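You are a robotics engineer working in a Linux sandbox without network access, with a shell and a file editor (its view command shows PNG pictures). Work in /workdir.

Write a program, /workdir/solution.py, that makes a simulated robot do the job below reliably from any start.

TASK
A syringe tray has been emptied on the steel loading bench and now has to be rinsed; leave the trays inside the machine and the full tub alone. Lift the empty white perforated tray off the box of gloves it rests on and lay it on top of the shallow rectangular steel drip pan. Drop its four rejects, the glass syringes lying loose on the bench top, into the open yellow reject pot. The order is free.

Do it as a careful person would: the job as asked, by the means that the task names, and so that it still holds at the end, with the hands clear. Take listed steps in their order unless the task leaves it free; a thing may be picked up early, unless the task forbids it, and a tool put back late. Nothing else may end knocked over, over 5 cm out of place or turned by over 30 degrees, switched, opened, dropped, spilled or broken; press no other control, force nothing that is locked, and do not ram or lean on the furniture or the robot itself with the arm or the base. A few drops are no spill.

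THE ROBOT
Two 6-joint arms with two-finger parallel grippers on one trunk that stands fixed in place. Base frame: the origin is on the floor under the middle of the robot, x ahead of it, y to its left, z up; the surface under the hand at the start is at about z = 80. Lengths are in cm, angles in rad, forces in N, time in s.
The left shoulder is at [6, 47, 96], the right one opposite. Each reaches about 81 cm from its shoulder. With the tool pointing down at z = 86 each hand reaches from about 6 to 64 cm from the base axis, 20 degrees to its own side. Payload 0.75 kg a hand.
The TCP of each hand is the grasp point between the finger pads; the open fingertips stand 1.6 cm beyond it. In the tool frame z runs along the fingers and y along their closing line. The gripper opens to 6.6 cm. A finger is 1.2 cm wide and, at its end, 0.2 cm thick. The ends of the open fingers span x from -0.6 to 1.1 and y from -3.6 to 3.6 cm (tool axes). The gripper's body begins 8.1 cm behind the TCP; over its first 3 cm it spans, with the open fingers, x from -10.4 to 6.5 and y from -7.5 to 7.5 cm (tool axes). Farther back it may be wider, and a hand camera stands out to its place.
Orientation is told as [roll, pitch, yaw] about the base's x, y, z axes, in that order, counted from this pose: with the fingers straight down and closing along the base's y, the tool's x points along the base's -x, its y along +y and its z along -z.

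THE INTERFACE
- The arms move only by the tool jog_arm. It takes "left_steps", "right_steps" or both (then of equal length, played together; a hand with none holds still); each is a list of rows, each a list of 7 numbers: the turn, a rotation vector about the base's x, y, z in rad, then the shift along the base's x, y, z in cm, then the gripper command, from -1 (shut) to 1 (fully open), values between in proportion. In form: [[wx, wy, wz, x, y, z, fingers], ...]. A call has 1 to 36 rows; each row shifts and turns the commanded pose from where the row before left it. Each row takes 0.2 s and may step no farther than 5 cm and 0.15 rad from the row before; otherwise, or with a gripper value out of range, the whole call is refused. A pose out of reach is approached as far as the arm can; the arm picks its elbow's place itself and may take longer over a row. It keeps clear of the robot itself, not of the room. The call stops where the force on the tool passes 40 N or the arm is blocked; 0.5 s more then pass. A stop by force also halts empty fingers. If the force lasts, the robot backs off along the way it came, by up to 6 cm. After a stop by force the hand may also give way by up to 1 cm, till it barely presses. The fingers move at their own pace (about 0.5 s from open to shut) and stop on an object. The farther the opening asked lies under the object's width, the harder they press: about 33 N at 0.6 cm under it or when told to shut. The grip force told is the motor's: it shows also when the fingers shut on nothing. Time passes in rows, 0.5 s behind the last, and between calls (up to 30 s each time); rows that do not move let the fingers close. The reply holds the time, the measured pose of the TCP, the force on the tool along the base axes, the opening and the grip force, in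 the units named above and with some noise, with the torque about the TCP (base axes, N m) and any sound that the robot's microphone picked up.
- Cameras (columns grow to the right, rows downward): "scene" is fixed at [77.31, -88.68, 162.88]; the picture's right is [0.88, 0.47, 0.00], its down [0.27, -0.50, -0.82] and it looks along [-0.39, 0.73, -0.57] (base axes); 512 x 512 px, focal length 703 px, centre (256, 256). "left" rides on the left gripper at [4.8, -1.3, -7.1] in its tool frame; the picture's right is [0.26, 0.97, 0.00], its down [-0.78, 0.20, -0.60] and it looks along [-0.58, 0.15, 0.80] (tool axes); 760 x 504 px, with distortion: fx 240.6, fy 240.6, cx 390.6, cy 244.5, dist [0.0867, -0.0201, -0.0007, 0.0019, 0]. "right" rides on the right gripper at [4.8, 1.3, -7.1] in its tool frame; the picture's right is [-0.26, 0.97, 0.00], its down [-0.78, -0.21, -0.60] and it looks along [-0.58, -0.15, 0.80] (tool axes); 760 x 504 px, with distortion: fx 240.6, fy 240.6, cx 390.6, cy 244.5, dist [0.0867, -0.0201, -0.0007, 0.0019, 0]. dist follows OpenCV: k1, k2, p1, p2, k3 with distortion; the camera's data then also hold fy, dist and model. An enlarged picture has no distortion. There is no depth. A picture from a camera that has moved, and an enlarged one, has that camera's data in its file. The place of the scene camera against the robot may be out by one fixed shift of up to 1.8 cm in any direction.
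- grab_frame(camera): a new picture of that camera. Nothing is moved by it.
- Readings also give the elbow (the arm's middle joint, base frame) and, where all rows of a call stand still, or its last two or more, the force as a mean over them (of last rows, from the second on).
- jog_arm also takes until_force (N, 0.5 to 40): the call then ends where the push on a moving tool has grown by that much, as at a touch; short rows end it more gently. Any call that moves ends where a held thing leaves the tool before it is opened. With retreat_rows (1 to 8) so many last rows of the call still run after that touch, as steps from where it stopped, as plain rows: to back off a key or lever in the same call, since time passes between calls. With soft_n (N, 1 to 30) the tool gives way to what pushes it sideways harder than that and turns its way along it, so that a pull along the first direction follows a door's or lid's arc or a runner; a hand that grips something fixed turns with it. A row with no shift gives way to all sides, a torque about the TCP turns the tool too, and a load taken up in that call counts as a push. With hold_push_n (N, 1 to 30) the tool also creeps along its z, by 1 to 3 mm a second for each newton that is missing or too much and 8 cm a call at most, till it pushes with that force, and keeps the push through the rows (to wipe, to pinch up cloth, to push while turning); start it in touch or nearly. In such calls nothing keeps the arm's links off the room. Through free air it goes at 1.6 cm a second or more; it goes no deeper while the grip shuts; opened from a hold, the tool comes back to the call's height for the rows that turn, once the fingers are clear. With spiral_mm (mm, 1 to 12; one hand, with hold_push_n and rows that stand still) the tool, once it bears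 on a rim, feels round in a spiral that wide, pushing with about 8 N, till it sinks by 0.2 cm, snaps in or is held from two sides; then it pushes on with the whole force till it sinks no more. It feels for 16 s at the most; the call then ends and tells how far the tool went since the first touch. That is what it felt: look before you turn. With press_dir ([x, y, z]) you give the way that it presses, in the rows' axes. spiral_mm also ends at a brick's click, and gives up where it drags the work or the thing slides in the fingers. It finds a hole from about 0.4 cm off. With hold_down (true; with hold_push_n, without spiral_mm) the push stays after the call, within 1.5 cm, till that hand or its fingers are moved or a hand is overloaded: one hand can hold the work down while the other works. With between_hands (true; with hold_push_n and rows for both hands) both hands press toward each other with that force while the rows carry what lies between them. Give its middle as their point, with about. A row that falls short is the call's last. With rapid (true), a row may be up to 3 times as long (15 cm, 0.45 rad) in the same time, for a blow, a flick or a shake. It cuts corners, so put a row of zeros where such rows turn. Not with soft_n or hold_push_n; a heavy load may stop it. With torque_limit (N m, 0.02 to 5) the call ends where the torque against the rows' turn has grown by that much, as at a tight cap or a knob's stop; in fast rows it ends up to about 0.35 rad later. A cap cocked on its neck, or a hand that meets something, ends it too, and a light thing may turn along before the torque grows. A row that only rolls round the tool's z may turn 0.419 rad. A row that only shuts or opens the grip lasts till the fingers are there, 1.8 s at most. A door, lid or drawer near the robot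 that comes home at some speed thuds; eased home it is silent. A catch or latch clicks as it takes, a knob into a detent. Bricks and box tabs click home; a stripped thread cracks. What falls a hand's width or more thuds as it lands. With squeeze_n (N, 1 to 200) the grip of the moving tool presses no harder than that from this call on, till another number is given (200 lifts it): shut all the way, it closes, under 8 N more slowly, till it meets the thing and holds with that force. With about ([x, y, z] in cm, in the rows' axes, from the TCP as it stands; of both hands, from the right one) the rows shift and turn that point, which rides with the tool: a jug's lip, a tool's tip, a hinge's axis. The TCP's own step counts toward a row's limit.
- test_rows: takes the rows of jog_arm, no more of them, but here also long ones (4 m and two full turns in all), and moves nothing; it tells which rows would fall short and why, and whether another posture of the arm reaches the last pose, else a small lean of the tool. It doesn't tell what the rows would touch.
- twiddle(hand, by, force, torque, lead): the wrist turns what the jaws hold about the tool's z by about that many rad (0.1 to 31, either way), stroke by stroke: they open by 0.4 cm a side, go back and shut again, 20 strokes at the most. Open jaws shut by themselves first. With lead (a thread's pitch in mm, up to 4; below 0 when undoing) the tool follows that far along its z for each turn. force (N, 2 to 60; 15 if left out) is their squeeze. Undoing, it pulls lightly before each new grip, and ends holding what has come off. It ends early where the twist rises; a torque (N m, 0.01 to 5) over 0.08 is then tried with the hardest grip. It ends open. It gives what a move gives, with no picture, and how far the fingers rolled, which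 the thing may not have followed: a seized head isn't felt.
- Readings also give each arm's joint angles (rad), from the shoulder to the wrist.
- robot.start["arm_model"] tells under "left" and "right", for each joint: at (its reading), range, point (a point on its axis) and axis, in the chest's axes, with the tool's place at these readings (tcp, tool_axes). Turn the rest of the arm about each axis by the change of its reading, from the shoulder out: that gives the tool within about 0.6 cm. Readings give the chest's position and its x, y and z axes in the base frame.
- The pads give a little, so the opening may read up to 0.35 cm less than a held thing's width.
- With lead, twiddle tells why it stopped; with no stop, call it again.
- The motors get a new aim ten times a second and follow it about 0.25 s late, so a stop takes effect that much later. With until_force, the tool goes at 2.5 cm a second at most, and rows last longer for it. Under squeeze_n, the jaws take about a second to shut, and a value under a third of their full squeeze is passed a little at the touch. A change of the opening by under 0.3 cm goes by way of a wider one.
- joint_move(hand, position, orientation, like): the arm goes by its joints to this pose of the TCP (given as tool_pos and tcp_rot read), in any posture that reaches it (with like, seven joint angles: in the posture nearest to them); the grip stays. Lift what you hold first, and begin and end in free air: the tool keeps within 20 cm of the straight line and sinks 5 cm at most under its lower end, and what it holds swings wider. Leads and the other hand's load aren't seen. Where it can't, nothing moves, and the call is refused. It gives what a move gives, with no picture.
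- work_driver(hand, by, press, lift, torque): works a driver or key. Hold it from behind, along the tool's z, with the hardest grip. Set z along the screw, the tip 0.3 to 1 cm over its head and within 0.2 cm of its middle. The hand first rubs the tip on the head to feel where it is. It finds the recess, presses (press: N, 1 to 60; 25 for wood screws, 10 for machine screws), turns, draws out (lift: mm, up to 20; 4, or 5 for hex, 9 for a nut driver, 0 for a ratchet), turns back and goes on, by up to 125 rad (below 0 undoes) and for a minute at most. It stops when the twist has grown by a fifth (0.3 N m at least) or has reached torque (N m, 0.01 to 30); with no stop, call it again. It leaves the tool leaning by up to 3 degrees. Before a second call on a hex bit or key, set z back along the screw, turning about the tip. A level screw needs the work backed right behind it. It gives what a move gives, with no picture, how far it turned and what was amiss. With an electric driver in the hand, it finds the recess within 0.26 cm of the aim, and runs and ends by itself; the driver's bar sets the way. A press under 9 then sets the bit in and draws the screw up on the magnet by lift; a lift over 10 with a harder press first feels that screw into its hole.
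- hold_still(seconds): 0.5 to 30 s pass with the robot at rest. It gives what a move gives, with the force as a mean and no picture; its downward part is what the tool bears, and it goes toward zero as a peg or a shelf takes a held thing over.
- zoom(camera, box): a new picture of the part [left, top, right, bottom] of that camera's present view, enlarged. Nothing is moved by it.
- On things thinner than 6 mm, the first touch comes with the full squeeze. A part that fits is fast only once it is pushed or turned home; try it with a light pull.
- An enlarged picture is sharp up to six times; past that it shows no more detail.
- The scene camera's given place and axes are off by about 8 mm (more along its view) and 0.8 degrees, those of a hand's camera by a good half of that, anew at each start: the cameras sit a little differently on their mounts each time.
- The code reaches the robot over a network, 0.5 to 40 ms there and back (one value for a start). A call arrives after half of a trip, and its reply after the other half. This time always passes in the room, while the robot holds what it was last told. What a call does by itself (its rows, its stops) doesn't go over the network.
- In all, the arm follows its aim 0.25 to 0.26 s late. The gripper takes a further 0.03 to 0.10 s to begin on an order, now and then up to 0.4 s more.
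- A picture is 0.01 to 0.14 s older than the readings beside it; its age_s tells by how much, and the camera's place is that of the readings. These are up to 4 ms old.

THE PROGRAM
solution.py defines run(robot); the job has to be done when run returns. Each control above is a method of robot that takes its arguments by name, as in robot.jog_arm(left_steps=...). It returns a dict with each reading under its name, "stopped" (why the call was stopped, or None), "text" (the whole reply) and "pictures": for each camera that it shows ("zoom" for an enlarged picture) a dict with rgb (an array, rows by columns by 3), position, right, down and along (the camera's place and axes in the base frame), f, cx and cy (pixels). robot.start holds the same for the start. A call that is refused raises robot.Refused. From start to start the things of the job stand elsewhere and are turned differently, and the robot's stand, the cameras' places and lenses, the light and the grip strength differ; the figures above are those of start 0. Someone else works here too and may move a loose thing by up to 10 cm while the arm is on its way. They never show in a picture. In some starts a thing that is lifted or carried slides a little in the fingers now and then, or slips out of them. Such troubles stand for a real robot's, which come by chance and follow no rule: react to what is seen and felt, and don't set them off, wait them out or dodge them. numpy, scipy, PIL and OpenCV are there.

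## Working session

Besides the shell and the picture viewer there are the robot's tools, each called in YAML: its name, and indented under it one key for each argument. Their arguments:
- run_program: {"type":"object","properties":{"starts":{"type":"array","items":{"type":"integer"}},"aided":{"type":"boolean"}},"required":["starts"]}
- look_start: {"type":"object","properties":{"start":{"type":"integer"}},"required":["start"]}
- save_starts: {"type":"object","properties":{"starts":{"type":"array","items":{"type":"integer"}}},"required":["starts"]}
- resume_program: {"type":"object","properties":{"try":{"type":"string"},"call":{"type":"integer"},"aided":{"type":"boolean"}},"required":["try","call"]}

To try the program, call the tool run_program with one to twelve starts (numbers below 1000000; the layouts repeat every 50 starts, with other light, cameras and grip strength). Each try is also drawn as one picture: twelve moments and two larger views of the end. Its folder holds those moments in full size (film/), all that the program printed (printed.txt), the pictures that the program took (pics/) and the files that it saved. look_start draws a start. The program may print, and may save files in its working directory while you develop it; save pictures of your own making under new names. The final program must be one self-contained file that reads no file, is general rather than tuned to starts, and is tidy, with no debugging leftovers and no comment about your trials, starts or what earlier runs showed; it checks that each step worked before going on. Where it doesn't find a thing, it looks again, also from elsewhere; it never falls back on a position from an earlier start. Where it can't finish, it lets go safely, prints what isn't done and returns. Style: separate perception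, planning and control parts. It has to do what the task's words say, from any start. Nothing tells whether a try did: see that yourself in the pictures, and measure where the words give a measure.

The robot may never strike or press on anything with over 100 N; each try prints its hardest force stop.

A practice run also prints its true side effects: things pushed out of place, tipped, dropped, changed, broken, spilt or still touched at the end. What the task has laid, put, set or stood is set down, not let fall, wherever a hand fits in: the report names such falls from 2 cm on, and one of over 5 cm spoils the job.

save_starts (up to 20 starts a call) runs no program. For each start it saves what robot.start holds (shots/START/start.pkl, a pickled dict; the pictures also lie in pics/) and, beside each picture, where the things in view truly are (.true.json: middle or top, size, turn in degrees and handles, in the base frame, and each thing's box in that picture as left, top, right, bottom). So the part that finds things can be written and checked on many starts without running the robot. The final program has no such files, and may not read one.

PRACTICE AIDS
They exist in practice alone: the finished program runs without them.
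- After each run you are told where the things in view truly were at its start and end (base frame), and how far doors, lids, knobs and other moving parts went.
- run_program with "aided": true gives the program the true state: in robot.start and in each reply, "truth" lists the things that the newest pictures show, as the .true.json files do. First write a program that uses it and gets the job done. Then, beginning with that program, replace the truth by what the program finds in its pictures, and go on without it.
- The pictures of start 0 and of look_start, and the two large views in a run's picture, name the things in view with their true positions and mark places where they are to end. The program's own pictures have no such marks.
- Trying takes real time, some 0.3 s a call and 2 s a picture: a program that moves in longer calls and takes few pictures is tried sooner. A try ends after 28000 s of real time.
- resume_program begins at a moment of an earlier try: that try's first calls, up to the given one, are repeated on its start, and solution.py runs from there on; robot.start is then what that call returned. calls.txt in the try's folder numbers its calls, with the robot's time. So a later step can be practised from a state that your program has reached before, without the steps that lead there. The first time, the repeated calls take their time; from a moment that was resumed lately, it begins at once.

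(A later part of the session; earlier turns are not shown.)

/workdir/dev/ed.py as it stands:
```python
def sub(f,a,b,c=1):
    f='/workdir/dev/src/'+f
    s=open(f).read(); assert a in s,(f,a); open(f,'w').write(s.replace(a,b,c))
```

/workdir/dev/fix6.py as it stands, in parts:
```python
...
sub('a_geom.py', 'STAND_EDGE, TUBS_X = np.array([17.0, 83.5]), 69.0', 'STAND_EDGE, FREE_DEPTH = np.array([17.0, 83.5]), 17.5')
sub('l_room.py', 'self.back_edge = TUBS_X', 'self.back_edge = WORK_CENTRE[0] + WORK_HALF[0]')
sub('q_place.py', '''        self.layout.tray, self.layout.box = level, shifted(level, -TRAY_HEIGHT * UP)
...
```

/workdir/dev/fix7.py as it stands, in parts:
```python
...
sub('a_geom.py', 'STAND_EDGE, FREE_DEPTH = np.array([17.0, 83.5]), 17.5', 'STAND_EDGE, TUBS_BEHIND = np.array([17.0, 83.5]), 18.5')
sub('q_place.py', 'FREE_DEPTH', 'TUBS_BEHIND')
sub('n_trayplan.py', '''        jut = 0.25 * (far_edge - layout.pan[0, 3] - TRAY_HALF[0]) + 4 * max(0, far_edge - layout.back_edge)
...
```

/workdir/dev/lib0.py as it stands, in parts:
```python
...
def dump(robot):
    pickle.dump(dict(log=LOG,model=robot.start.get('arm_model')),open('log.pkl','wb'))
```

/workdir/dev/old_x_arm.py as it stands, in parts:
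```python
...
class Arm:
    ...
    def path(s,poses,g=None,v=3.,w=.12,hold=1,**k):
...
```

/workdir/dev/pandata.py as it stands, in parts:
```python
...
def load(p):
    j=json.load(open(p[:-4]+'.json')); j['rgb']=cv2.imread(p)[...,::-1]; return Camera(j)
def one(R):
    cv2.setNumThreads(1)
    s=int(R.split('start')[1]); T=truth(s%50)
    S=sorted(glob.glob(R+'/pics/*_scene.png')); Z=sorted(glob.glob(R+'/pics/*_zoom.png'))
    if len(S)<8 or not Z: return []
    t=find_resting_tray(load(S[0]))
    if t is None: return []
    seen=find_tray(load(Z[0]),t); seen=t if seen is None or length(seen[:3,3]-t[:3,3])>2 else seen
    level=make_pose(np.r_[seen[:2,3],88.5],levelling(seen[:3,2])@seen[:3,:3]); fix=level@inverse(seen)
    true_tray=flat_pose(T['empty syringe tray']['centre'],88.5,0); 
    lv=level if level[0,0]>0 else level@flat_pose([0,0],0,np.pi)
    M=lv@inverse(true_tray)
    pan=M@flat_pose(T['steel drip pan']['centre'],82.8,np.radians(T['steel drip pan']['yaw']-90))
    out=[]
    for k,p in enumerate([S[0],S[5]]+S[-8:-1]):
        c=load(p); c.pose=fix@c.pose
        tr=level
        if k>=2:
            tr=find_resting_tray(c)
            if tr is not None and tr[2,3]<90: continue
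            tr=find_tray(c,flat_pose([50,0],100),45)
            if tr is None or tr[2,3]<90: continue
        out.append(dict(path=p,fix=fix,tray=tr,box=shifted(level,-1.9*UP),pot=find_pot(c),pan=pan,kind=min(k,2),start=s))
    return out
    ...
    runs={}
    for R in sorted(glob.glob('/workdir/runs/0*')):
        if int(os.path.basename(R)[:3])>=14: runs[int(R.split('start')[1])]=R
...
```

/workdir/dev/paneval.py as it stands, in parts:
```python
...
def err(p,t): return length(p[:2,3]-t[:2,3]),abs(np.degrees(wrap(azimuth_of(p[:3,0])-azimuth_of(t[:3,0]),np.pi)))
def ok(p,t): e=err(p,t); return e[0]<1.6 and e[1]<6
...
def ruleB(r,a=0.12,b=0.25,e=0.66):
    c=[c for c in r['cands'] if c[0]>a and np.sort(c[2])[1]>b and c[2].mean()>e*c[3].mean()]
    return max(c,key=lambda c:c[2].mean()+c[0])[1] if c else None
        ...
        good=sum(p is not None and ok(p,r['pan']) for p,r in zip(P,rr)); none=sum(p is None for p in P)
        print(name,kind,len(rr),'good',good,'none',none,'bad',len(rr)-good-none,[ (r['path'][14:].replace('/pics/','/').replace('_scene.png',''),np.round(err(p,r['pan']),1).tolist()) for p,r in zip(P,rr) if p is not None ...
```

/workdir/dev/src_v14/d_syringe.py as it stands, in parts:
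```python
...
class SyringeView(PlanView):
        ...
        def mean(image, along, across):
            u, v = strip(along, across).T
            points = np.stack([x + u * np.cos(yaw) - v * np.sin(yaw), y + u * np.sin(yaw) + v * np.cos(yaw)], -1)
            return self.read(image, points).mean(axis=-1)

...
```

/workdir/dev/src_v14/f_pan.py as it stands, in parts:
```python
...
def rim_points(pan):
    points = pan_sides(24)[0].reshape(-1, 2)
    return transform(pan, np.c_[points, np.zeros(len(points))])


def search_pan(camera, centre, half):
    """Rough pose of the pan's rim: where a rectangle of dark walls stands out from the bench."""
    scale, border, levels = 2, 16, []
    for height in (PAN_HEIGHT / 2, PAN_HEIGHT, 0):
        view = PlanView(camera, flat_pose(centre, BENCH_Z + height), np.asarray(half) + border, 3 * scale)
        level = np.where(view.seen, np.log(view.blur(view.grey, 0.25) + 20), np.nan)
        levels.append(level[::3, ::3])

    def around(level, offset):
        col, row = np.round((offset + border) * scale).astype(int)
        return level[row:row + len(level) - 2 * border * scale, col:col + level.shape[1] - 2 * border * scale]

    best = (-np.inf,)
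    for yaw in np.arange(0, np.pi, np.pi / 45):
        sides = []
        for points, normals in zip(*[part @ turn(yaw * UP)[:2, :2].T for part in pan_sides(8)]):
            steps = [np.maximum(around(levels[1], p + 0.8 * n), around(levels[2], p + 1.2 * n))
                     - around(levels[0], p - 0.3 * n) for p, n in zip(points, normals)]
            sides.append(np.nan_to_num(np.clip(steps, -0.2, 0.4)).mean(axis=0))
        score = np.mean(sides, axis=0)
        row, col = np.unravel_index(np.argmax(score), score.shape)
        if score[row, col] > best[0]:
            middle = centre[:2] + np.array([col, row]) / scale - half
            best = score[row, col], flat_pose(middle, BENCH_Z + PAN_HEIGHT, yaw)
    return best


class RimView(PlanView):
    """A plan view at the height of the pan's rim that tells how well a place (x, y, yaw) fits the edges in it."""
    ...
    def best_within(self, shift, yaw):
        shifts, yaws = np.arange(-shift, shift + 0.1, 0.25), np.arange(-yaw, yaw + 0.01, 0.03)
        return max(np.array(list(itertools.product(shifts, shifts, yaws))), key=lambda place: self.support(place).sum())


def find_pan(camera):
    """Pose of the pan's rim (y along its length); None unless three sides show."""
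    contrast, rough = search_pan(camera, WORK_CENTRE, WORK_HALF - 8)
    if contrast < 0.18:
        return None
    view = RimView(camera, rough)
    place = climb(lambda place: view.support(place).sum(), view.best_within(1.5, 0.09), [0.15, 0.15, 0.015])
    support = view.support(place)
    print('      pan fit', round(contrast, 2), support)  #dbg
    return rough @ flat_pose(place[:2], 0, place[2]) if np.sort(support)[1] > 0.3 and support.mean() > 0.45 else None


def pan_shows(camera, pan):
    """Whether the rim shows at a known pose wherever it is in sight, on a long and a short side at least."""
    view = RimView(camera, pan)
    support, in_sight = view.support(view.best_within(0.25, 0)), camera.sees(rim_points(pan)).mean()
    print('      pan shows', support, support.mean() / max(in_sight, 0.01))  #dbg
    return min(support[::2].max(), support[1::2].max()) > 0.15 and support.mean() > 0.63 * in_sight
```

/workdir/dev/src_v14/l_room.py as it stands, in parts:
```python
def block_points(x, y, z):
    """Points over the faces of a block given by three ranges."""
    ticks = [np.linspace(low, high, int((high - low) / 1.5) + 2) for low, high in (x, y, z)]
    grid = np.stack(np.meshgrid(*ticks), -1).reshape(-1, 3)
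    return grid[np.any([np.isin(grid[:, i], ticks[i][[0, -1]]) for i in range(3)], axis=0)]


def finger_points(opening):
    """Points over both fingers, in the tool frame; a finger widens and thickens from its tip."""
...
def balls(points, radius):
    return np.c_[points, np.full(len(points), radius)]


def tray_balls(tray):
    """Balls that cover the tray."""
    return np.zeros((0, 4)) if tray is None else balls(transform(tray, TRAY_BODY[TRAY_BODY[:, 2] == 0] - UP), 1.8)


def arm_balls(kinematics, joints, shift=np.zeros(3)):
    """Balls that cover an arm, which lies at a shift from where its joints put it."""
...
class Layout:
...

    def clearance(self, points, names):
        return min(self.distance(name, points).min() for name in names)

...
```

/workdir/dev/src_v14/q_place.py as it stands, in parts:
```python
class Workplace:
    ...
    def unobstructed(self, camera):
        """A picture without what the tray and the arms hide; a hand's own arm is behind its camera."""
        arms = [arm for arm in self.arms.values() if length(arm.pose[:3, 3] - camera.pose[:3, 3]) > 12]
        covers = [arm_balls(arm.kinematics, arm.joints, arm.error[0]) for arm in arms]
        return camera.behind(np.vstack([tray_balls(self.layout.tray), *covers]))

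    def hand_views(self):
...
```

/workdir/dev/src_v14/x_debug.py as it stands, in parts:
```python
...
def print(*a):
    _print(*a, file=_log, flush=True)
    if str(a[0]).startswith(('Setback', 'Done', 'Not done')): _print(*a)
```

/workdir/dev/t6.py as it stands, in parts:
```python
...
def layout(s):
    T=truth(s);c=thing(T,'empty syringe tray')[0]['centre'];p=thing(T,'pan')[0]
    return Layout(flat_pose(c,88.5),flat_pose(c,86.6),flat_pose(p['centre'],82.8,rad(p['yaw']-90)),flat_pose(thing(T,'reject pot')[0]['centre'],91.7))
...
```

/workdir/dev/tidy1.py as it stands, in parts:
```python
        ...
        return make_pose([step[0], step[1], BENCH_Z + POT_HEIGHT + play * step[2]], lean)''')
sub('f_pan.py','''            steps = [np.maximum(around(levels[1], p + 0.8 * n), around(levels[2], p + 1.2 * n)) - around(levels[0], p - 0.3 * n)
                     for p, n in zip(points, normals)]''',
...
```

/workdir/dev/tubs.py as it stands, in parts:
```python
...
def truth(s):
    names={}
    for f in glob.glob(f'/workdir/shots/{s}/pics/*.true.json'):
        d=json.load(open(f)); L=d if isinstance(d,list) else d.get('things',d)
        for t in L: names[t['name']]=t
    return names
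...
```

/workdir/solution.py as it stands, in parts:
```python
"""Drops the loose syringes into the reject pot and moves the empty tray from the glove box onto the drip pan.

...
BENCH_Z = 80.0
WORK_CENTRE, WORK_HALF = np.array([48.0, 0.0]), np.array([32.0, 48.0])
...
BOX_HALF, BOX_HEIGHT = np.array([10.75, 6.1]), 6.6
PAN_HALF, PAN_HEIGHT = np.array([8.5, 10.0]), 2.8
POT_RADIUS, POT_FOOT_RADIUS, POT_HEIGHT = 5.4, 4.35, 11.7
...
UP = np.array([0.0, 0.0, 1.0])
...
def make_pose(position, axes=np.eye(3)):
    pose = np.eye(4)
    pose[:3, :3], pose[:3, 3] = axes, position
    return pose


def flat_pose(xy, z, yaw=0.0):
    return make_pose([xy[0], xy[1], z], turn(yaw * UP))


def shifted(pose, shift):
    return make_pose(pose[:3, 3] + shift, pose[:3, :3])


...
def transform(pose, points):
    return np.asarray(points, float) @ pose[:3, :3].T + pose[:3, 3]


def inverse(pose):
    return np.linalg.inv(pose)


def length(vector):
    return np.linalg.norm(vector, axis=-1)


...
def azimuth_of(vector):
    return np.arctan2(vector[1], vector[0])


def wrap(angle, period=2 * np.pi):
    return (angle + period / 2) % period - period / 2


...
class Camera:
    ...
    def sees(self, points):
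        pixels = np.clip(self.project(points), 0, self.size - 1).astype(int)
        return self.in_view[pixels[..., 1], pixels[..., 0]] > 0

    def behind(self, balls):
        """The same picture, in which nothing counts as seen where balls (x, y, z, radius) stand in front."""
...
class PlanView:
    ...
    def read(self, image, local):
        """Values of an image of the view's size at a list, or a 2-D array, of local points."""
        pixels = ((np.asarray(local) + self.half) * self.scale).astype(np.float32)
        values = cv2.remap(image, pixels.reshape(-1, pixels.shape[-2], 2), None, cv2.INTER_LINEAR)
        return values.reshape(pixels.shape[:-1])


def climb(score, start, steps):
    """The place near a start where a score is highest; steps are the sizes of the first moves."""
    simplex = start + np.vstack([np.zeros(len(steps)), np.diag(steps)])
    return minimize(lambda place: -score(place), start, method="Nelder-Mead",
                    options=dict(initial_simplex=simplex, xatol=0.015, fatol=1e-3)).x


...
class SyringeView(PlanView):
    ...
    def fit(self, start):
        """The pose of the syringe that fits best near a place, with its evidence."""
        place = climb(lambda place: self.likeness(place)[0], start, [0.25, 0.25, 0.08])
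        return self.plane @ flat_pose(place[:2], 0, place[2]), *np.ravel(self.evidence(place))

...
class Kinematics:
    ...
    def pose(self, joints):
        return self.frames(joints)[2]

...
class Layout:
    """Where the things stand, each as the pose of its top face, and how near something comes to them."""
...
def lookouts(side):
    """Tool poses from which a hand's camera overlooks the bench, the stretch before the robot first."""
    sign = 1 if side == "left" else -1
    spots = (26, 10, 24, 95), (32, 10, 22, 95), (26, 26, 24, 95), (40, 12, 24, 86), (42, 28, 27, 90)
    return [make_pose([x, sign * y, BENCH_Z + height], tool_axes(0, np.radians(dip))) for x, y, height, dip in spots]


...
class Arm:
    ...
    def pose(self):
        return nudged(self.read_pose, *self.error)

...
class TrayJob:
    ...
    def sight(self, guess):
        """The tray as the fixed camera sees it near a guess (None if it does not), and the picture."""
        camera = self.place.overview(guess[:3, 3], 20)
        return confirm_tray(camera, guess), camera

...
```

```bash
cd /workdir/dev; cat > panlist.py <<'EOF'
from paneval import *
for r in R:
    p=ruleB(r); good=p is not None and ok(p,r['pan'])
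    if good: continue
    if p is None and r['kind']==2 and np.sort(r['sight'])[1]<0.45: continue
    print(r['path'][14:].replace('/pics/','/').replace('_scene.png',''),r['kind'],'None' if p is None else np.round(err(p,r['pan']),1),'sight',r['sight'])
    for c in r['cands']: print('      ',np.round(err(c[1],r['pan']),1),round(c[0],2),c[2],c[3])
EOF
python3 panlist.py
```

```text
016_start14/181 2 None sight [0.5  0.   0.62 1.  ]
       [ 6.4 48.2] 0.23 [0.25 0.12 0.07 0.38] [1.   0.46 0.46 1.  ]
       [ 2.3 89.9] 0.22 [0.77 0.08 0.   0.71] [1.   0.79 0.   0.79]
       [2.  0.2] 0.22 [0.25 0.   0.63 0.91] [0.62 0.   0.75 1.  ]
016_start14/184 2 [2.  0.3] sight [0.5  0.   0.62 1.  ]
       [ 5.6 49.2] 0.23 [0.25 0.12 0.08 0.37] [1.   0.42 0.46 1.  ]
       [ 2.3 89.8] 0.22 [0.78 0.08 0.   0.71] [1.   0.79 0.   0.79]
       [2.  0.3] 0.22 [0.26 0.   0.62 0.91] [0.62 0.   0.75 1.  ]
016_start15/166 2 None sight [0.67 0.83 1.   0.12]
       [22.8 38.9] 0.24 [0.5  0.41 0.28 0.17] [1. 1. 1. 1.]
       [21.3 49.3] 0.23 [0.41 0.46 0.34 0.27] [1. 1. 1. 1.]
       [24.2 39.6] 0.23 [0.24 0.1  0.28 0.71] [1. 1. 1. 1.]
018_start1029/000 0 [ 2.  89.8] sight [1.   0.21 1.   1.  ]
       [0.1 0.2] 0.32 [0.42 0.2  0.89 0.95] [1.   0.21 1.   1.  ]
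       [ 2.  89.8] 0.3 [0.84 0.9  0.85 0.37] [1. 1. 1. 1.]
018_start1029/012 1 [ 2.  89.9] sight [1.   0.21 1.   1.  ]
       [0.1 0.2] 0.32 [0.41 0.2  0.89 0.94] [1.   0.21 1.   1.  ]
       [ 2.  89.9] 0.3 [0.84 0.9  0.84 0.37] [1. 1. 1. 1.]
022_start2005/000 0 None sight [1.   1.   0.71 0.88]
       [1.  0.7] 0.3 [0.88 0.93 0.31 0.19] [1.   1.   0.75 0.88]
       [ 2.3 89.8] 0.19 [0.34 0.91 0.84 0.  ] [0.79 1.   1.   0.38]
       [13.1 63. ] 0.18 [0.22 0.52 0.42 0.  ] [0.79 1.   0.79 0.  ]
022_start2005/047 2 None sight [1.   1.   0.71 0.88]
       [1.2 6.7] 0.31 [0.63 0.54 0.53 0.46] [1.   1.   0.96 1.  ]
       [ 4.2 45.1] 0.26 [0.52 0.25 0.34 0.52] [1. 1. 1. 1.]
019_start36/190 2 [1.8 0.3] sight [1.   0.38 0.21 1.  ]
       [1.8 0.3] 0.24 [0.82 0.41 0.02 0.74] [1.   0.5  0.25 1.  ]
       [ 1.4 89.9] 0.22 [0.35 0.   0.09 0.8 ] [0.42 0.   1.   1.  ]
       [ 4.2 34.9] 0.22 [0.28 0.08 0.22 0.22] [1.   0.12 0.71 1.  ]
019_start36/196 2 [1.8 0.3] sight [1.   0.46 0.29 1.  ]
       [1.8 0.3] 0.25 [0.81 0.45 0.03 0.76] [1.   0.54 0.33 1.  ]
       [ 1.7 84. ] 0.23 [0.28 0.2  0.58 0.44] [0.38 0.42 1.   1.  ]
       [ 5.7 47.9] 0.22 [0.21 0.28 0.06 0.16] [1.   1.   0.17 1.  ]
023_start2011/140 2 None sight [0.75 1.   1.   0.  ]
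       [ 9.2 20. ] 0.25 [0.47 0.46 0.17 0.35] [1.   0.88 0.96 1.  ]
       [ 3.8 89.7] 0.25 [0.76 0.34 0.36 0.89] [1. 1. 1. 1.]
       [4.5 0.2] 0.24 [0.53 0.86 0.79 0.12] [1.   0.96 1.   1.  ]
023_start2011/155 2 None sight [0.46 1.   0.67 0.  ]
       [33.8  3. ] 0.28 [0.5  0.44 0.41 0.35] [1. 1. 1. 1.]
       [38.2 25.7] 0.28 [0.22 0.4  0.79 0.19] [1. 1. 1. 1.]
       [32.5 67.4] 0.27 [0.56 0.69 0.29 0.16] [1. 1. 1. 1.]
023_start2011/167 2 None sight [0.46 1.   0.71 0.  ]
       [33.4  1.1] 0.3 [0.49 0.42 0.44 0.32] [1. 1. 1. 1.]
       [35.8 33.7] 0.28 [0.25 0.47 0.55 0.22] [1. 1. 1. 1.]
       [32.3 57.6] 0.26 [0.32 0.29 0.56 0.5 ] [1. 1. 1. 1.]
021_start2012/043 2 [1.9 0.3] sight [1.   0.62 0.   0.88]
       [1.9 0.3] 0.25 [0.92 0.48 0.   0.81] [1.   0.75 0.   1.  ]
       [12.3 42.7] 0.22 [0.71 0.07 0.07 0.26] [1. 1. 1. 1.]
       [ 1.2 66.6] 0.22 [0.3  0.   0.24 0.43] [1.   0.   0.62 1.  ]
021_start2012/044 2 [1.9 0. ] sight [1.   0.62 0.   0.88]
       [1.9 0. ] 0.25 [0.93 0.47 0.   0.82] [1.   0.75 0.   1.  ]
       [12.3 42.8] 0.22 [0.71 0.06 0.06 0.26] [1. 1. 1. 1.]
       [ 1.2 66.6] 0.22 [0.3  0.   0.23 0.43] [1.   0.   0.62 1.  ]
025_start2022/156 2 None sight [0.67 1.   1.   0.29]
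       [21.4 13.4] 0.27 [0.77 0.51 0.48 0.6 ] [1. 1. 1. 1.]
       [10.7 35.7] 0.21 [0.64 0.18 0.05 0.36] [1.   1.   0.96 0.71]
       [16.1 73.9] 0.21 [0.27 0.31 0.19 0.23] [1. 1. 1. 1.]
025_start2024/182 2 None sight [0.08 0.83 1.   1.  ]
       [ 6.9 28.5] 0.28 [0.45 0.33 0.34 0.27] [1.   1.   0.79 0.62]
       [ 4.9 14.7] 0.28 [0.65 0.21 0.19 0.59] [1.   1.   0.54 0.83]
       [ 6.6 72. ] 0.25 [0.18 0.69 0.27 0.11] [0.67 1.   1.   0.67]
025_start2024/183 2 None sight [0.08 0.83 1.   1.  ]
       [ 6.9 28.6] 0.28 [0.45 0.32 0.35 0.27] [1.   1.   0.79 0.62]
       [ 4.9 14.6] 0.28 [0.65 0.21 0.2  0.59] [1.   1.   0.54 0.83]
       [ 6.6 72. ] 0.25 [0.19 0.69 0.27 0.11] [0.67 1.   1.   0.67]
025_start2033/162 2 None sight [0.67 0.   0.79 1.  ]
       [5.9 0.9] 0.25 [0.66 0.16 0.68 0.07] [1.   1.   1.   0.54]
       [26.7 46.7] 0.23 [0.12 0.23 0.52 0.54] [0.33 1.   1.   1.  ]
       [27.3 69.1] 0.21 [0.22 0.44 0.48 0.17] [0.67 1.   1.   0.46]
025_start2033/166 2 None sight [0.67 0.   0.79 1.  ]
       [6.  0.9] 0.26 [0.66 0.16 0.68 0.07] [1.   1.   1.   0.54]
       [26.7 46.6] 0.24 [0.14 0.22 0.52 0.55] [0.33 1.   1.   1.  ]
       [27.2 69.3] 0.21 [0.21 0.46 0.48 0.15] [0.67 1.   1.   0.46]
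026_start3000/000 0 None sight [1. 1. 1. 1.]
       [0.1 0.1] 0.3 [0.96 0.4  0.21 0.82] [1. 1. 1. 1.]
       [14.8 69.6] 0.22 [0.33 0.99 0.31 0.21] [1. 1. 1. 1.]
       [ 1.6 62.9] 0.19 [0.21 0.32 0.46 0.04] [1. 1. 1. 1.]
026_start3000/012 1 None sight [1. 1. 1. 1.]
       [0.2 0.3] 0.3 [0.55 0.21 0.92 0.96] [1. 1. 1. 1.]
       [ 2.2 89.4] 0.29 [0.86 0.44 0.2  0.95] [1. 1. 1. 1.]
026_start3000/168 2 None sight [1. 1. 1. 1.]
       [0.1 0.6] 0.27 [0.91 0.2  0.5  0.8 ] [1. 1. 1. 1.]
       [ 7.4 53.3] 0.24 [0.08 0.3  0.44 0.46] [1. 1. 1. 1.]
       [ 2.1 89.7] 0.24 [0.78 0.92 0.12 0.43] [1. 1. 1. 1.]
026_start3005/012 1 None sight [1.   1.   0.83 0.96]
       [12.1  5.9] 0.28 [0.48 0.74 0.4  0.05] [1. 1. 1. 1.]
       [14.5 24.3] 0.27 [0.52 0.52 0.45 0.34] [1. 1. 1. 1.]
       [24.2 83.7] 0.27 [0.47 0.67 0.97 0.05] [1. 1. 1. 1.]
026_start3005/157 2 None sight [1.   1.   0.83 0.96]
       [1.  9.4] 0.29 [0.53 0.32 0.51 0.38] [1. 1. 1. 1.]
       [ 2.8 89.4] 0.25 [0.66 0.41 0.36 0.87] [1.   0.83 1.   0.96]
       [ 8.3 33.4] 0.25 [0.16 0.63 0.62 0.21] [0.58 1.   1.   1.  ]
026_start3006/153 2 None sight [1.   0.54 0.   0.5 ]
       [5. 1.] 0.22 [0.28 0.58 0.   0.47] [1.   0.92 0.   0.79]
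       [ 3.4 80.6] 0.18 [0.43 0.   0.25 0.47] [0.96 0.   0.54 1.  ]
026_start3006/154 2 None sight [1.   0.54 0.   0.5 ]
       [4.9 1.4] 0.22 [0.28 0.59 0.   0.45] [1.   0.92 0.   0.79]
       [13.4 81.7] 0.18 [0.06 0.06 0.22 0.88] [1.   0.79 1.   1.  ]
028_start3035/223 2 [1.7 0.5] sight [0.71 1.   0.58 0.  ]
       [1.7 0.5] 0.23 [0.31 0.   0.64 0.92] [0.71 0.   0.79 1.  ]
       [17.1 44.2] 0.19 [0.04 0.16 0.11 0.88] [1. 1. 1. 1.]
       [ 2.4 89.7] 0.19 [0.82 0.03 0.   0.81] [1.   1.   0.   0.88]
028_start3035/224 2 [1.7 0.4] sight [0.71 1.   0.58 0.  ]
       [1.7 0.4] 0.23 [0.32 0.   0.63 0.93] [0.71 0.   0.79 1.  ]
       [17.1 44.1] 0.19 [0.04 0.16 0.11 0.88] [1. 1. 1. 1.]
       [ 2.4 89.7] 0.19 [0.82 0.03 0.   0.81] [1.   1.   0.   0.88]
026_start3038/163 2 [8.6 0.2] sight [1.   0.96 1.   1.  ]
       [8.6 0.2] 0.26 [0.27 0.07 0.92 0.94] [0.67 0.08 1.   1.  ]
       [ 7.8 89.9] 0.22 [0.24 0.91 0.84 0.04] [0.29 1.   1.   1.  ]
       [21.4 52.1] 0.2 [0.14 0.93 0.09 0.19] [1. 1. 1. 1.]
026_start3038/177 2 None sight [0.83 0.   1.   1.  ]
       [ 6.6 62.4] 0.21 [0.01 0.06 0.32 0.47] [0.25 0.38 1.   1.  ]
       [8.6 1.2] 0.2 [0.22 0.   0.4  0.94] [0.58 0.   0.5  1.  ]
       [ 6.5 29. ] 0.2 [0.47 0.04 0.11 0.29] [1.   0.33 0.38 1.  ]
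026_start3038/178 2 None sight [0.83 0.   1.   1.  ]
       [ 6.6 62.2] 0.21 [0.01 0.06 0.32 0.48] [0.25 0.38 1.   1.  ]
       [8.6 1.1] 0.2 [0.22 0.   0.4  0.94] [0.58 0.   0.5  1.  ]
       [ 6.6 29.1] 0.2 [0.47 0.03 0.11 0.3 ] [1.   0.33 0.38 1.  ]
032_start3015/201 2 None sight [1.   1.   0.58 0.04]
       [31.1 68.7] 0.2 [0.02 0.96 0.2  0.06] [1.   1.   0.67 1.  ]
       [0.2 0.4] 0.2 [0.19 0.03 0.94 0.92] [0.58 0.04 1.   1.  ]
032_start3015/216 2 None sight [1.  1.  0.5 0. ]
       [31.3 69. ] 0.23 [0.03 0.96 0.26 0.08] [1. 1. 1. 1.]
       [33.4 21. ] 0.21 [0.96 0.29 0.05 0.04] [1. 1. 1. 1.]
       [27.  26.2] 0.19 [0.29 0.56 0.25 0.13] [1.   0.92 0.75 1.  ]
028_start3016/172 2 None sight [0.46 0.29 1.   1.  ]
       [28.7  9.8] 0.25 [0.54 0.67 0.42 0.31] [1. 1. 1. 1.]
       [29.7 48.6] 0.23 [0.47 0.56 0.29 0.4 ] [1. 1. 1. 1.]
       [29.4 79.8] 0.22 [0.32 0.36 0.37 0.2 ] [1.   1.   0.83 0.92]
028_start3016/186 2 None sight [0.58 0.   0.54 1.  ]
       [39.7 44.4] 0.22 [0.19 0.78 0.2  0.39] [1. 1. 1. 1.]
       [38.6 21.9] 0.21 [0.64 0.1  0.26 0.42] [1. 1. 1. 1.]
       [40.3 74.5] 0.21 [0.02 0.14 0.42 0.67] [1. 1. 1. 1.]
028_start3016/193 2 None sight [0.5  0.   0.62 1.  ]
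       [43.  31.2] 0.21 [0.08 0.51 0.2  0.87] [1. 1. 1. 1.]
       [39.  38.4] 0.21 [0.44 0.31 0.24 0.34] [0.75 1.   1.   1.  ]
       [41.9 74.8] 0.21 [0.03 0.13 0.44 0.65] [1. 1. 1. 1.]
028_start3016/194 2 None sight [0.5  0.   0.62 1.  ]
       [43.  31.4] 0.21 [0.08 0.51 0.2  0.87] [1. 1. 1. 1.]
       [39.8 30.6] 0.21 [0.68 0.18 0.28 0.4 ] [1. 1. 1. 1.]
       [41.8 73.9] 0.21 [0.02 0.13 0.43 0.69] [1. 1. 1. 1.]
033_start3024/161 2 [2.7 0.6] sight [1. 1. 0. 1.]
       [2.7 0.6] 0.32 [0.28 0.81 0.88 0.85] [1. 1. 1. 1.]
       [ 4.3 88.6] 0.25 [0.67 0.83 0.76 0.68] [1. 1. 1. 1.]
       [ 2.9 52. ] 0.21 [0.24 0.24 0.32 0.34] [0.83 0.75 1.   1.  ]
033_start3029/166 2 None sight [0.71 0.96 0.62 0.  ]
       [32.6  0.3] 0.25 [0.52 0.63 0.43 0.17] [1. 1. 1. 1.]
       [33.1 88.7] 0.24 [0.58 0.38 0.19 0.33] [1. 1. 1. 1.]
       [30.7 82.7] 0.23 [0.52 0.41 0.17 0.72] [1. 1. 1. 1.]
034_start41/172 2 None sight [1.   0.92 0.   0.58]
       [3.9 2.2] 0.28 [0.09 0.47 0.39 0.58] [1.   1.   0.42 0.83]
       [ 5.8 86.3] 0.22 [0.43 0.34 0.08 0.9 ] [1.   0.42 0.96 1.  ]
       [ 3.8 62.8] 0.21 [0.14 0.   0.24 0.41] [0.83 0.   1.   1.  ]
034_start41/173 2 None sight [1.   0.92 0.   0.58]
       [3.9 2.3] 0.28 [0.09 0.47 0.39 0.58] [1.   1.   0.42 0.83]
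       [ 5.7 86.3] 0.22 [0.43 0.34 0.07 0.9 ] [1.   0.42 0.96 1.  ]
       [ 3.8 63.4] 0.21 [0.14 0.   0.24 0.41] [0.83 0.   1.   1.  ]
038_start3046/188 2 [1.  7.7] sight [0.38 0.33 1.   1.  ]
       [1.  7.7] 0.26 [0.92 0.47 0.26 0.29] [1.   1.   0.29 0.5 ]
       [ 6.8 79.4] 0.24 [0.39 0.04 0.31 0.57] [1.   0.33 0.83 1.  ]
       [ 1.9 65.4] 0.21 [0.33 0.31 0.09 0.45] [1.   0.71 0.21 1.  ]
039_start4029/012 1 None sight [0.71 0.08 0.79 1.  ]
       [37.   5.8] 0.23 [0.05 0.36 0.82 0.31] [1. 1. 1. 1.]
       [35.  83.2] 0.18 [0.32 0.82 0.05 0.02] [1. 1. 1. 1.]
       [47.6 28. ] 0.14 [0.07 0.36 0.28 0.07] [1. 1. 1. 1.]
039_start4029/162 2 None sight [0.71 0.54 0.   0.71]
       [39.8 80.4] 0.23 [0.03 0.55 0.5  0.12] [1. 1. 1. 1.]
       [33.9  4.5] 0.2 [0.03 0.6  0.67 0.02] [0.17 1.   1.   0.42]
039_start4031/215 2 None sight [0.  1.  1.  0.5]
       [33.3 33.6] 0.26 [0.17 0.36 0.27 0.51] [0.71 0.96 1.   1.  ]
       [28.9 86. ] 0.23 [0.2  0.55 0.84 0.19] [0.58 1.   1.   0.83]
       [23.7 29.5] 0.23 [0.65 0.42 0.04 0.15] [1.   1.   0.21 0.96]
039_start4031/219 2 None sight [0.  1.  1.  0.5]
       [33.3 33.8] 0.26 [0.16 0.35 0.28 0.53] [0.71 0.96 1.   1.  ]
       [28.9 86.2] 0.23 [0.19 0.59 0.83 0.19] [0.58 1.   1.   0.83]
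       [23.7 29.4] 0.23 [0.65 0.42 0.04 0.15] [1.   1.   0.25 0.96]
039_start4031/241 2 None sight [0.   0.46 1.   0.79]
       [43.5 79.9] 0.29 [0.6  0.12 0.66 0.34] [1. 1. 1. 1.]
       [43.6 46.9] 0.29 [0.64 0.45 0.28 0.52] [1. 1. 1. 1.]
       [58.4  8.3] 0.28 [0.14 0.33 0.54 0.55] [1. 1. 1. 1.]
039_start4031/242 2 None sight [0.   0.46 1.   0.79]
       [43.5 79.9] 0.29 [0.61 0.11 0.67 0.34] [1. 1. 1. 1.]
       [43.6 46.9] 0.29 [0.63 0.46 0.28 0.52] [1. 1. 1. 1.]
       [58.4  8.4] 0.28 [0.14 0.33 0.54 0.54] [1. 1. 1. 1.]
040_start6021/173 2 [2.  0.7] sight [0.   0.79 1.   0.54]
       [2.  0.7] 0.26 [0.   0.67 0.83 0.49] [0.   0.92 1.   0.71]
       [ 2.8 88.3] 0.21 [0.68 0.65 0.53 0.  ] [0.92 1.   0.67 0.  ]
040_start6021/200 2 [ 0.8 87.1] sight [0.   0.88 1.   0.88]
       [3.8 1.3] 0.28 [0.89 0.73 0.35 0.61] [1. 1. 1. 1.]
       [ 0.8 87.1] 0.23 [0.76 0.68 0.5  0.  ] [0.92 1.   0.83 0.  ]
       [ 8.1 62.6] 0.23 [0.12 0.34 0.34 0.19] [0.67 1.   1.   0.5 ]
040_start6029/000 0 None sight [0.92 0.   0.58 1.  ]
       [20.7  1.7] 0.2 [0.65 0.66 0.01 0.27] [1. 1. 1. 1.]
       [19. 89.] 0.2 [0.7  0.01 0.04 0.61] [1. 1. 1. 1.]
040_start6029/012 1 None sight [0.92 0.   0.58 1.  ]
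       [20.7  1.5] 0.2 [0.64 0.66 0.01 0.28] [1. 1. 1. 1.]
       [19. 89.] 0.2 [0.7  0.01 0.04 0.61] [1. 1. 1. 1.]
       [38.8 69.6] 0.18 [0.56 0.6  0.17 0.45] [1.   1.   0.83 0.67]
040_start6029/251 2 None sight [0.83 0.71 0.71 0.  ]
       [25.6 75.1] 0.25 [0.16 0.42 0.45 0.44] [0.88 1.   1.   1.  ]
       [33.4 29.2] 0.24 [0.38 0.22 0.35 0.43] [1. 1. 1. 1.]
       [33.2 10.5] 0.23 [0.53 0.42 0.42 0.15] [1. 1. 1. 1.]
040_start6029/276 2 None sight [0.67 0.71 0.5  0.  ]
       [37.9 67.3] 0.19 [0.67 0.34 0.06 0.46] [1.   1.   0.67 0.88]
       [33.  46.9] 0.19 [0.57 0.03 0.22 0.6 ] [1.   0.33 0.46 1.  ]
       [33.8  2.4] 0.19 [0.42 0.58 0.37 0.  ] [0.92 1.   0.79 0.  ]
040_start6031/251 2 None sight [0.5 1.  0.5 0. ]
       [6.9 6. ] 0.22 [0.24 0.   0.51 0.63] [0.83 0.   0.96 1.  ]
       [ 1.1 84.3] 0.21 [0.95 0.16 0.01 0.33] [1.   1.   0.04 0.54]
       [6.6 1.5] 0.21 [0.35 0.   0.58 0.29] [0.92 0.   0.88 1.  ]
040_start6031/257 2 None sight [0.67 1.   0.75 0.  ]
       [6.8 5.4] 0.24 [0.3  0.06 0.55 0.62] [1.   0.92 1.   1.  ]
       [ 1.1 84.3] 0.23 [0.95 0.15 0.   0.39] [1.   1.   0.   0.75]
       [6.8 5.7] 0.23 [0.37 0.06 0.51 0.62] [1.   0.88 1.   1.  ]
```

```bash
cd /workdir/dev; cat > panrule.py <<'EOF'
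from paneval import *
import itertools
def cls(p,t):
    e=err(p,t)
    if e[0]<2.2 and e[1]<5: return 'good'
    if e[0]<3 : return 'near'
    if e[1]<2 and e[0]<10: return 'moved'
    return 'far'
for r in R: r['cl']=[cls(c[1],r['pan']) for c in r['cands']]
def run(w,b,t,cm):
    n={k:[0,0] for k in('good','near','moved','far','none')}; bad=[]
    for r in R:
        sc=[(c[2].mean()/max(c[3].mean(),.01)+w*c[0],i) for i,c in enumerate(r['cands']) if np.sort(c[2])[1]>b and c[0]>cm]
        k='none' if not sc or max(sc)[0]<t+w*0.25 else r['cl'][max(sc)[1]]
        n[k][r['kind']==2]+=1
        if k in('far','near'): bad.append(k[0]+r['path'][23:].replace('/pics/','/').replace('_scene.png',''))
    return n,bad
for w,b,t in itertools.product((1,2,3),(0.25,),(0.58,0.62,0.66)):
    print(w,b,t,*run(w,b,t,0.18))
for w,b,t in itertools.product((2,),(0.17,0.3),(0.62,0.66)):
    print(w,b,t,*run(w,b,t,0.18))
EOF
python3 panrule.py
```

```text
1 0.25 0.58 {'good': [282, 152], 'near': [0, 5], 'moved': [0, 1], 'far': [0, 3], 'none': [4, 273]} ['f12/183', 'n2005/047', 'f2011/140', 'f2022/156', 'n3005/157', 'n3024/161', 'n3046/188', 'n6021/200']
1 0.25 0.62 {'good': [282, 151], 'near': [0, 3], 'moved': [0, 1], 'far': [0, 0], 'none': [4, 279]} ['n3024/161', 'n3046/188', 'n6021/200']
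1 0.25 0.66 {'good': [281, 149], 'near': [0, 3], 'moved': [0, 1], 'far': [0, 0], 'none': [5, 281]} ['n3024/161', 'n3046/188', 'n6021/200']
2 0.25 0.58 {'good': [282, 152], 'near': [0, 4], 'moved': [0, 2], 'far': [0, 2], 'none': [4, 274]} ['f12/183', 'n2005/047', 'f2022/156', 'n3005/157', 'n3024/161', 'n3046/188']
2 0.25 0.62 {'good': [282, 152], 'near': [0, 3], 'moved': [0, 2], 'far': [0, 1], 'none': [4, 276]} ['n2005/047', 'f2022/156', 'n3024/161', 'n3046/188']
2 0.25 0.66 {'good': [282, 149], 'near': [0, 3], 'moved': [0, 2], 'far': [0, 0], 'none': [4, 280]} ['n2005/047', 'n3024/161', 'n3046/188']
3 0.25 0.58 {'good': [282, 152], 'near': [0, 4], 'moved': [0, 2], 'far': [1, 4], 'none': [3, 272]} ['f12/183', 'n2005/047', 'f2022/156', 'f3005/012', 'n3005/157', 'n3024/161', 'n3046/188', 'f4031/241', 'f4031/242']
3 0.25 0.62 {'good': [282, 150], 'near': [0, 3], 'moved': [0, 2], 'far': [0, 1], 'none': [4, 278]} ['n2005/047', 'f2022/156', 'n3024/161', 'n3046/188']
3 0.25 0.66 {'good': [282, 148], 'near': [0, 3], 'moved': [0, 2], 'far': [0, 0], 'none': [4, 281]} ['n2005/047', 'n3024/161', 'n3046/188']
2 0.17 0.62 {'good': [282, 168], 'near': [0, 5], 'moved': [0, 4], 'far': [0, 1], 'none': [4, 256]} ['n2005/047', 'f2022/156', 'n3024/161', 'n3046/176', 'n3046/177', 'n3046/188']
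2 0.17 0.66 {'good': [282, 165], 'near': [0, 3], 'moved': [0, 2], 'far': [0, 0], 'none': [4, 264]} ['n2005/047', 'n3024/161', 'n3046/188']
2 0.3 0.62 {'good': [282, 141], 'near': [0, 4], 'moved': [0, 1], 'far': [0, 1], 'none': [4, 287]} ['n1031/173', 'n1031/174', 'n2005/047', 'f2022/156', 'n3024/161']
2 0.3 0.66 {'good': [282, 138], 'near': [0, 4], 'moved': [0, 1], 'far': [0, 0], 'none': [4, 291]} ['n1031/173', 'n1031/174', 'n2005/047', 'n3024/161']
```

```bash
cd /workdir/dev; grep -n "def lookouts" -A14 src/*.py; cat > fix8.py <<'EOF'
from ed import sub
sub('f_pan.py', '''def search_pan(camera, centre, half):
    """Rough pose of the pan's rim: where a rectangle of dark walls stands out from the bench."""''',
'''def search_pan(camera, centre, half):
    """Likely poses of the pan's rim, where a rectangle of dark walls stands out from the bench, with the contrast."""''')
sub('f_pan.py', "    best = (-np.inf,)\n", "    contrasts, poses = [], []\n")
sub('f_pan.py', '''        if score[row, col] > best[0]:
            middle = centre[:2] + np.array([col, row]) / scale - half
            best = score[row, col], flat_pose(middle, BENCH_Z + PAN_HEIGHT, yaw)
    return best
''', '''        contrasts.append(score[row, col])
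        poses.append(flat_pose(centre[:2] + np.array([col, row]) / scale - half, BENCH_Z + PAN_HEIGHT, yaw))
    nearby = np.max([np.roll(contrasts, step) for step in range(-4, 5)], axis=0)
    return [(contrasts[i], poses[i]) for i in np.argsort(contrasts)[::-1] if contrasts[i] >= max(nearby[i], 0.18)][:3]
''')
s=open('src/f_pan.py').read()
a,b=s.index('def find_pan'),s.index('def pan_shows')
s=s[:a]+'''def find_pan(camera):
    """Pose of the pan's rim (y along its length); None unless three sides show, and most of what is in sight."""
    fits = []
    for contrast, rough in search_pan(camera, WORK_CENTRE, WORK_HALF - 8):
        view = RimView(camera, rough)
        place = climb(lambda place: view.support(place).sum(), view.best_within(1.5, 0.09), [0.15, 0.15, 0.015])
        pan, support = rough @ flat_pose(place[:2], 0, place[2]), view.support(place)
        print('      pan fit', round(contrast, 2), support)  #dbg
        if np.sort(support)[1] > 0.25:
            fits.append((2 * contrast + support.mean() / camera.sees(rim_points(pan)).mean(), pan))
    score, pan = max(fits, key=lambda fit: fit[0], default=(0, None))
    return pan if score > 1.16 else None


'''+s[b:]
open('src/f_pan.py','w').write(s)
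sub('l_room.py', '''    def clearance(self, points, names):''', '''    def covers(self):
        """Balls that cover the things that may stand in front of the pan."""
        covers = [tray_balls(self.tray)]
        if self.box is not None:
            inside = block_points(*np.outer(BOX_HALF - 1, [-1, 1]), (1 - BOX_HEIGHT, -1))
            covers.append(balls(transform(self.box, inside), 1.3))
        if self.pot is not None:
            covers.append(balls(self.pot[:3, 3] - np.outer([2, 5, 8], UP), POT_RADIUS))
        return np.vstack(covers)

    def clearance(self, points, names):''')
sub('q_place.py', '''        """A picture without what the tray and the arms hide; a hand's own arm is behind its camera."""
        arms = [arm for arm in self.arms.values() if length(arm.pose[:3, 3] - camera.pose[:3, 3]) > 12]
        covers = [arm_balls(arm.kinematics, arm.joints, arm.error[0]) for arm in arms]
        return camera.behind(np.vstack([tray_balls(self.layout.tray), *covers]))
''', '''        """A picture without what the tall things and the arms hide; of its own arm a camera sees only the fingers."""
        covers = [balls(transform(arm.pose, finger_points(arm.width)), 0.8)
                  if length(arm.pose[:3, 3] - camera.pose[:3, 3]) < 12
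                  else arm_balls(arm.kinematics, arm.joints, arm.error[0]) for arm in self.arms.values()]
        return camera.behind(np.vstack([self.layout.covers(), *covers]))
''')
EOF
PYTHONPATH=. python3 fix8.py; ./build.sh final; awk 'length>120' ../solution.py; cat handviews.py | head -30; cat ../runs/040_start6029/pics/227_right.json; ls ../runs/040_start6029/pics/*_right.png ../runs/040_start6029/pics/*_left.png| xargs -n1 basename | tr '\n' ' '
```

```text
src/m_plan.py:107:def lookouts(side):
src/m_plan.py-108-    """Tool poses from which a hand's camera overlooks the bench, the stretch before the robot first."""
src/m_plan.py-109-    sign = 1 if side == "left" else -1
src/m_plan.py-110-    spots = (26, 10, 24, 95), (32, 10, 22, 95), (26, 26, 24, 95), (40, 12, 24, 86), (42, 28, 27, 90)
src/m_plan.py-111-    return [make_pose([x, sign * y, BENCH_Z + height], tool_axes(0, np.radians(dip))) for x, y, height, dip in spots]
src/m_plan.py-112-
src/m_plan.py-113-
1724 ../solution.py
from common import *
import re
def nums(l): return [float(x) for x in re.findall(r'-?\d+\.?\d*(?:e-?\d+)?',l)]
K={s:Kinematics(d['arm_model'][s],np.array(d['chest position'])) for d in [pickle.load(open('/workdir/shots/0/start.pkl','rb'))] for s in ('left','right')}
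def pics_of(d):
    out=[]
    for f in sorted(glob.glob(d+'/pics/*_left.png')+glob.glob(d+'/pics/*_right.png')):
        j=json.load(open(f[:-4]+'.json'));out.append((f,'left' if 'left.png' in f else 'right',np.array(j['position'])))
    return out
def match(P,side,q,used):
    T=K[side].pose(np.array(q));c=transform(T,[4.8,-1.3 if side=='left' else 1.3,-7.1])
    o=[(length(p-c),f) for f,s,p in P if s==side and f not in used]
    near=[f for e,f in o if e<min(o)[0]+0.15]
    return near[0],T
def hand_views(runs):
    out=[]
    for d in sorted(sum([glob.glob(f'/workdir/runs/{a}_start*') for a in runs],[])):
        if not os.path.exists(d+'/log.txt'): continue
        L=open(d+'/log.txt').read().split('\n');P=pics_of(d);used=set();g=None
        for l in L:
            m=re.match(r'   ([lr]) t=.*q=\[(.*?)\]',l)
            if m: side,q={'l':'left','r':'right'}[m.group(1)],nums(m.group(2))
            if 'scene tray (' in l: v=nums(l); g=make_pose(v[:3],turn(np.radians(v[3:6])))
            if 'hand tray' in l:
                f,T=match(P,side,q,used);used.add(f)
                out.append((d.split('/')[-1]+':'+os.path.basename(f)[:5],f,g,l.strip()))
    return out
if __name__=='__main__':
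    H=hand_views(sys.argv[1:])
    print(len(H))
{"position": [22.01, -8.95, 111.16], "right": [0.2545, 0.9664, -0.0355], "down": [0.828, -0.1987, 0.5245], "along": [0.4998, -0.1628, -0.8507], "f": 240.6, "cx": 390.6, "cy": 244.5, "fy": 240.6, "dist": [0.0867, -0.0201, -0.0007, 0.0019, 0], "model": "radial", "age_s": 0.092}000_left.png 000_right.png 011_right.png 014_right.png 019_right.png 022_right.png 035_right.png 038_right.png 046_right.png 051_right.png 056_right.png 067_right.png 070_right.png 078_right.png 083_right.png 085_right.png 095_right.png 098_right.png 106_right.png 110_right.png 112_right.png 122_right.png 126_right.png 134_right.png 142_right.png 150_left.png 169_right.png 197_left.png 227_right.png 233_left.png 252_right.png 
```

```bash
cd /workdir/dev; cat > panhand.py <<'EOF'
import sys,glob,os,json,pickle,importlib.util,numpy as np,cv2
sys.path.insert(0,'/workdir'); sys.dont_write_bytecode=True
from solution import *
from multiprocessing import Pool
from pandata import load
from tubs import truth
sp=importlib.util.spec_from_file_location('m','/workdir/dev/final_v14.py'); OLD=importlib.util.module_from_spec(sp); sp.loader.exec_module(OLD)
def camtool(side):
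    s=1 if side=='left' else -1
    u,_,vt=np.linalg.svd(np.array([[0.26*s,0.97,0],[-0.78,0.2*s,-0.6],[-0.58,0.15*s,0.8]]).T)
    return make_pose([4.8,-1.3*s,-7.1],u@vt)
def one(a):
    f,side,k,s=a; cv2.setNumThreads(1)
    T=truth(s%50); c=load(f); tool=c.pose@inverse(camtool(side))
    tray=flat_pose(T['empty syringe tray']['centre'],88.5)
    L=Layout(tray,shifted(tray,-1.9*UP),None,flat_pose(T['reject pot']['centre'],91.7))
    pan=flat_pose(T['steel drip pan']['centre'],82.8,np.radians(T['steel drip pan']['yaw']-90))
    c2=c.behind(np.vstack([L.covers(),balls(transform(tool,finger_points(6.6)),0.8)]))
    if f.endswith('6029/pics/227_right.png'): cv2.imwrite('m.png',(c.rgb[...,::-1]*(0.4+0.6*c2.in_view[...,None])+60*(1-c2.in_view[...,None])*np.array([0,0,1])).astype(np.uint8))
    res=[]
    for p in (OLD.find_pan(c.behind(tray_balls(tray))),find_pan(c2)):
        res.append(None if p is None else (round(float(length(p[:2,3]-pan[:2,3])),1),round(abs(float(np.degrees(wrap(azimuth_of(p[:3,0])-azimuth_of(pan[:3,0]),np.pi)))))))
    return f[14:].replace('/pics',''),side,k,res
if __name__=='__main__':
    jobs={}
    for R in sorted(glob.glob('/workdir/runs/0*')):
        if int(os.path.basename(R)[:3])<24: continue
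        s=int(R.split('start')[1])
        for side in('left','right'):
            LO=[(l@camtool(side)) for l in lookouts(side)]
            for f in sorted(glob.glob(f'{R}/pics/*_{side}.json'))[1:]:
                j=json.load(open(f))
                for k,l in enumerate(LO):
                    if length(l[:3,3]-j['position'])<2 and l[:3,2]@j['along']>0.99: jobs[(s,side,k)]=(f[:-5]+'.png',side,k,s)
    J=list(jobs.values())+[('/workdir/runs/040_start6029/pics/227_right.png','right',0,6029)]
    print(len(J))
    with Pool(2) as p: R=p.map(one,J,2)
    pickle.dump(R,open('panhand.pkl','wb'))
    def cl(e): return 'none' if e is None else 'good' if e[0]<6 and e[1]<10 else 'near' if e[0]<7 else 'far'
    from collections import Counter
    for key in sorted({r[1:3] for r in R}):
        print(key,[dict(Counter(cl(r[3][i]) for r in R if r[1:3]==key)) for i in(0,1)])
    print([r for r in R if cl(r[3][1]) in('near','far')]); print(R[-1])
EOF
export OMP_NUM_THREADS=1 OPENBLAS_NUM_THREADS=1; time python3 panhand.py
```

```text
105
('left', 0) [{'none': 2}, {'none': 2}]
('left', 1) [{'none': 1}, {'none': 1}]
('left', 2) [{'none': 1}, {'none': 1}]
('left', 3) [{'good': 1}, {'none': 1}]
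('left', 4) [{'none': 1}, {'none': 1}]
('right', 0) [{'good': 68, 'near': 9, 'none': 14, 'far': 1}, {'near': 5, 'none': 21, 'good': 66}]
('right', 1) [{'good': 2}, {'good': 1, 'none': 1}]
('right', 2) [{'none': 2}, {'none': 2}]
('right', 3) [{'good': 1}, {'good': 1}]
('right', 4) [{'good': 2}, {'none': 2}]
[('024_start2019/128_right.png', 'right', 0, [(2.4, 1), (2.8, 88)]), ('025_start2021/136_right.png', 'right', 0, [(3.9, 89), (3.9, 88)]), ('026_start3000/137_right.png', 'right', 0, [(2.2, 87), (2.2, 87)]), ('032_start3019/127_right.png', 'right', 0, [(3.5, 87), (3.9, 89)]), ('034_start40/132_right.png', 'right', 0, [(2.8, 5), (1.0, 86)])]
('040_start6029/227_right.png', 'right', 0, [(3.9, 4), (4.0, 4)])
real	2m13.969s
user	4m3.436s
sys	0m16.114s
```

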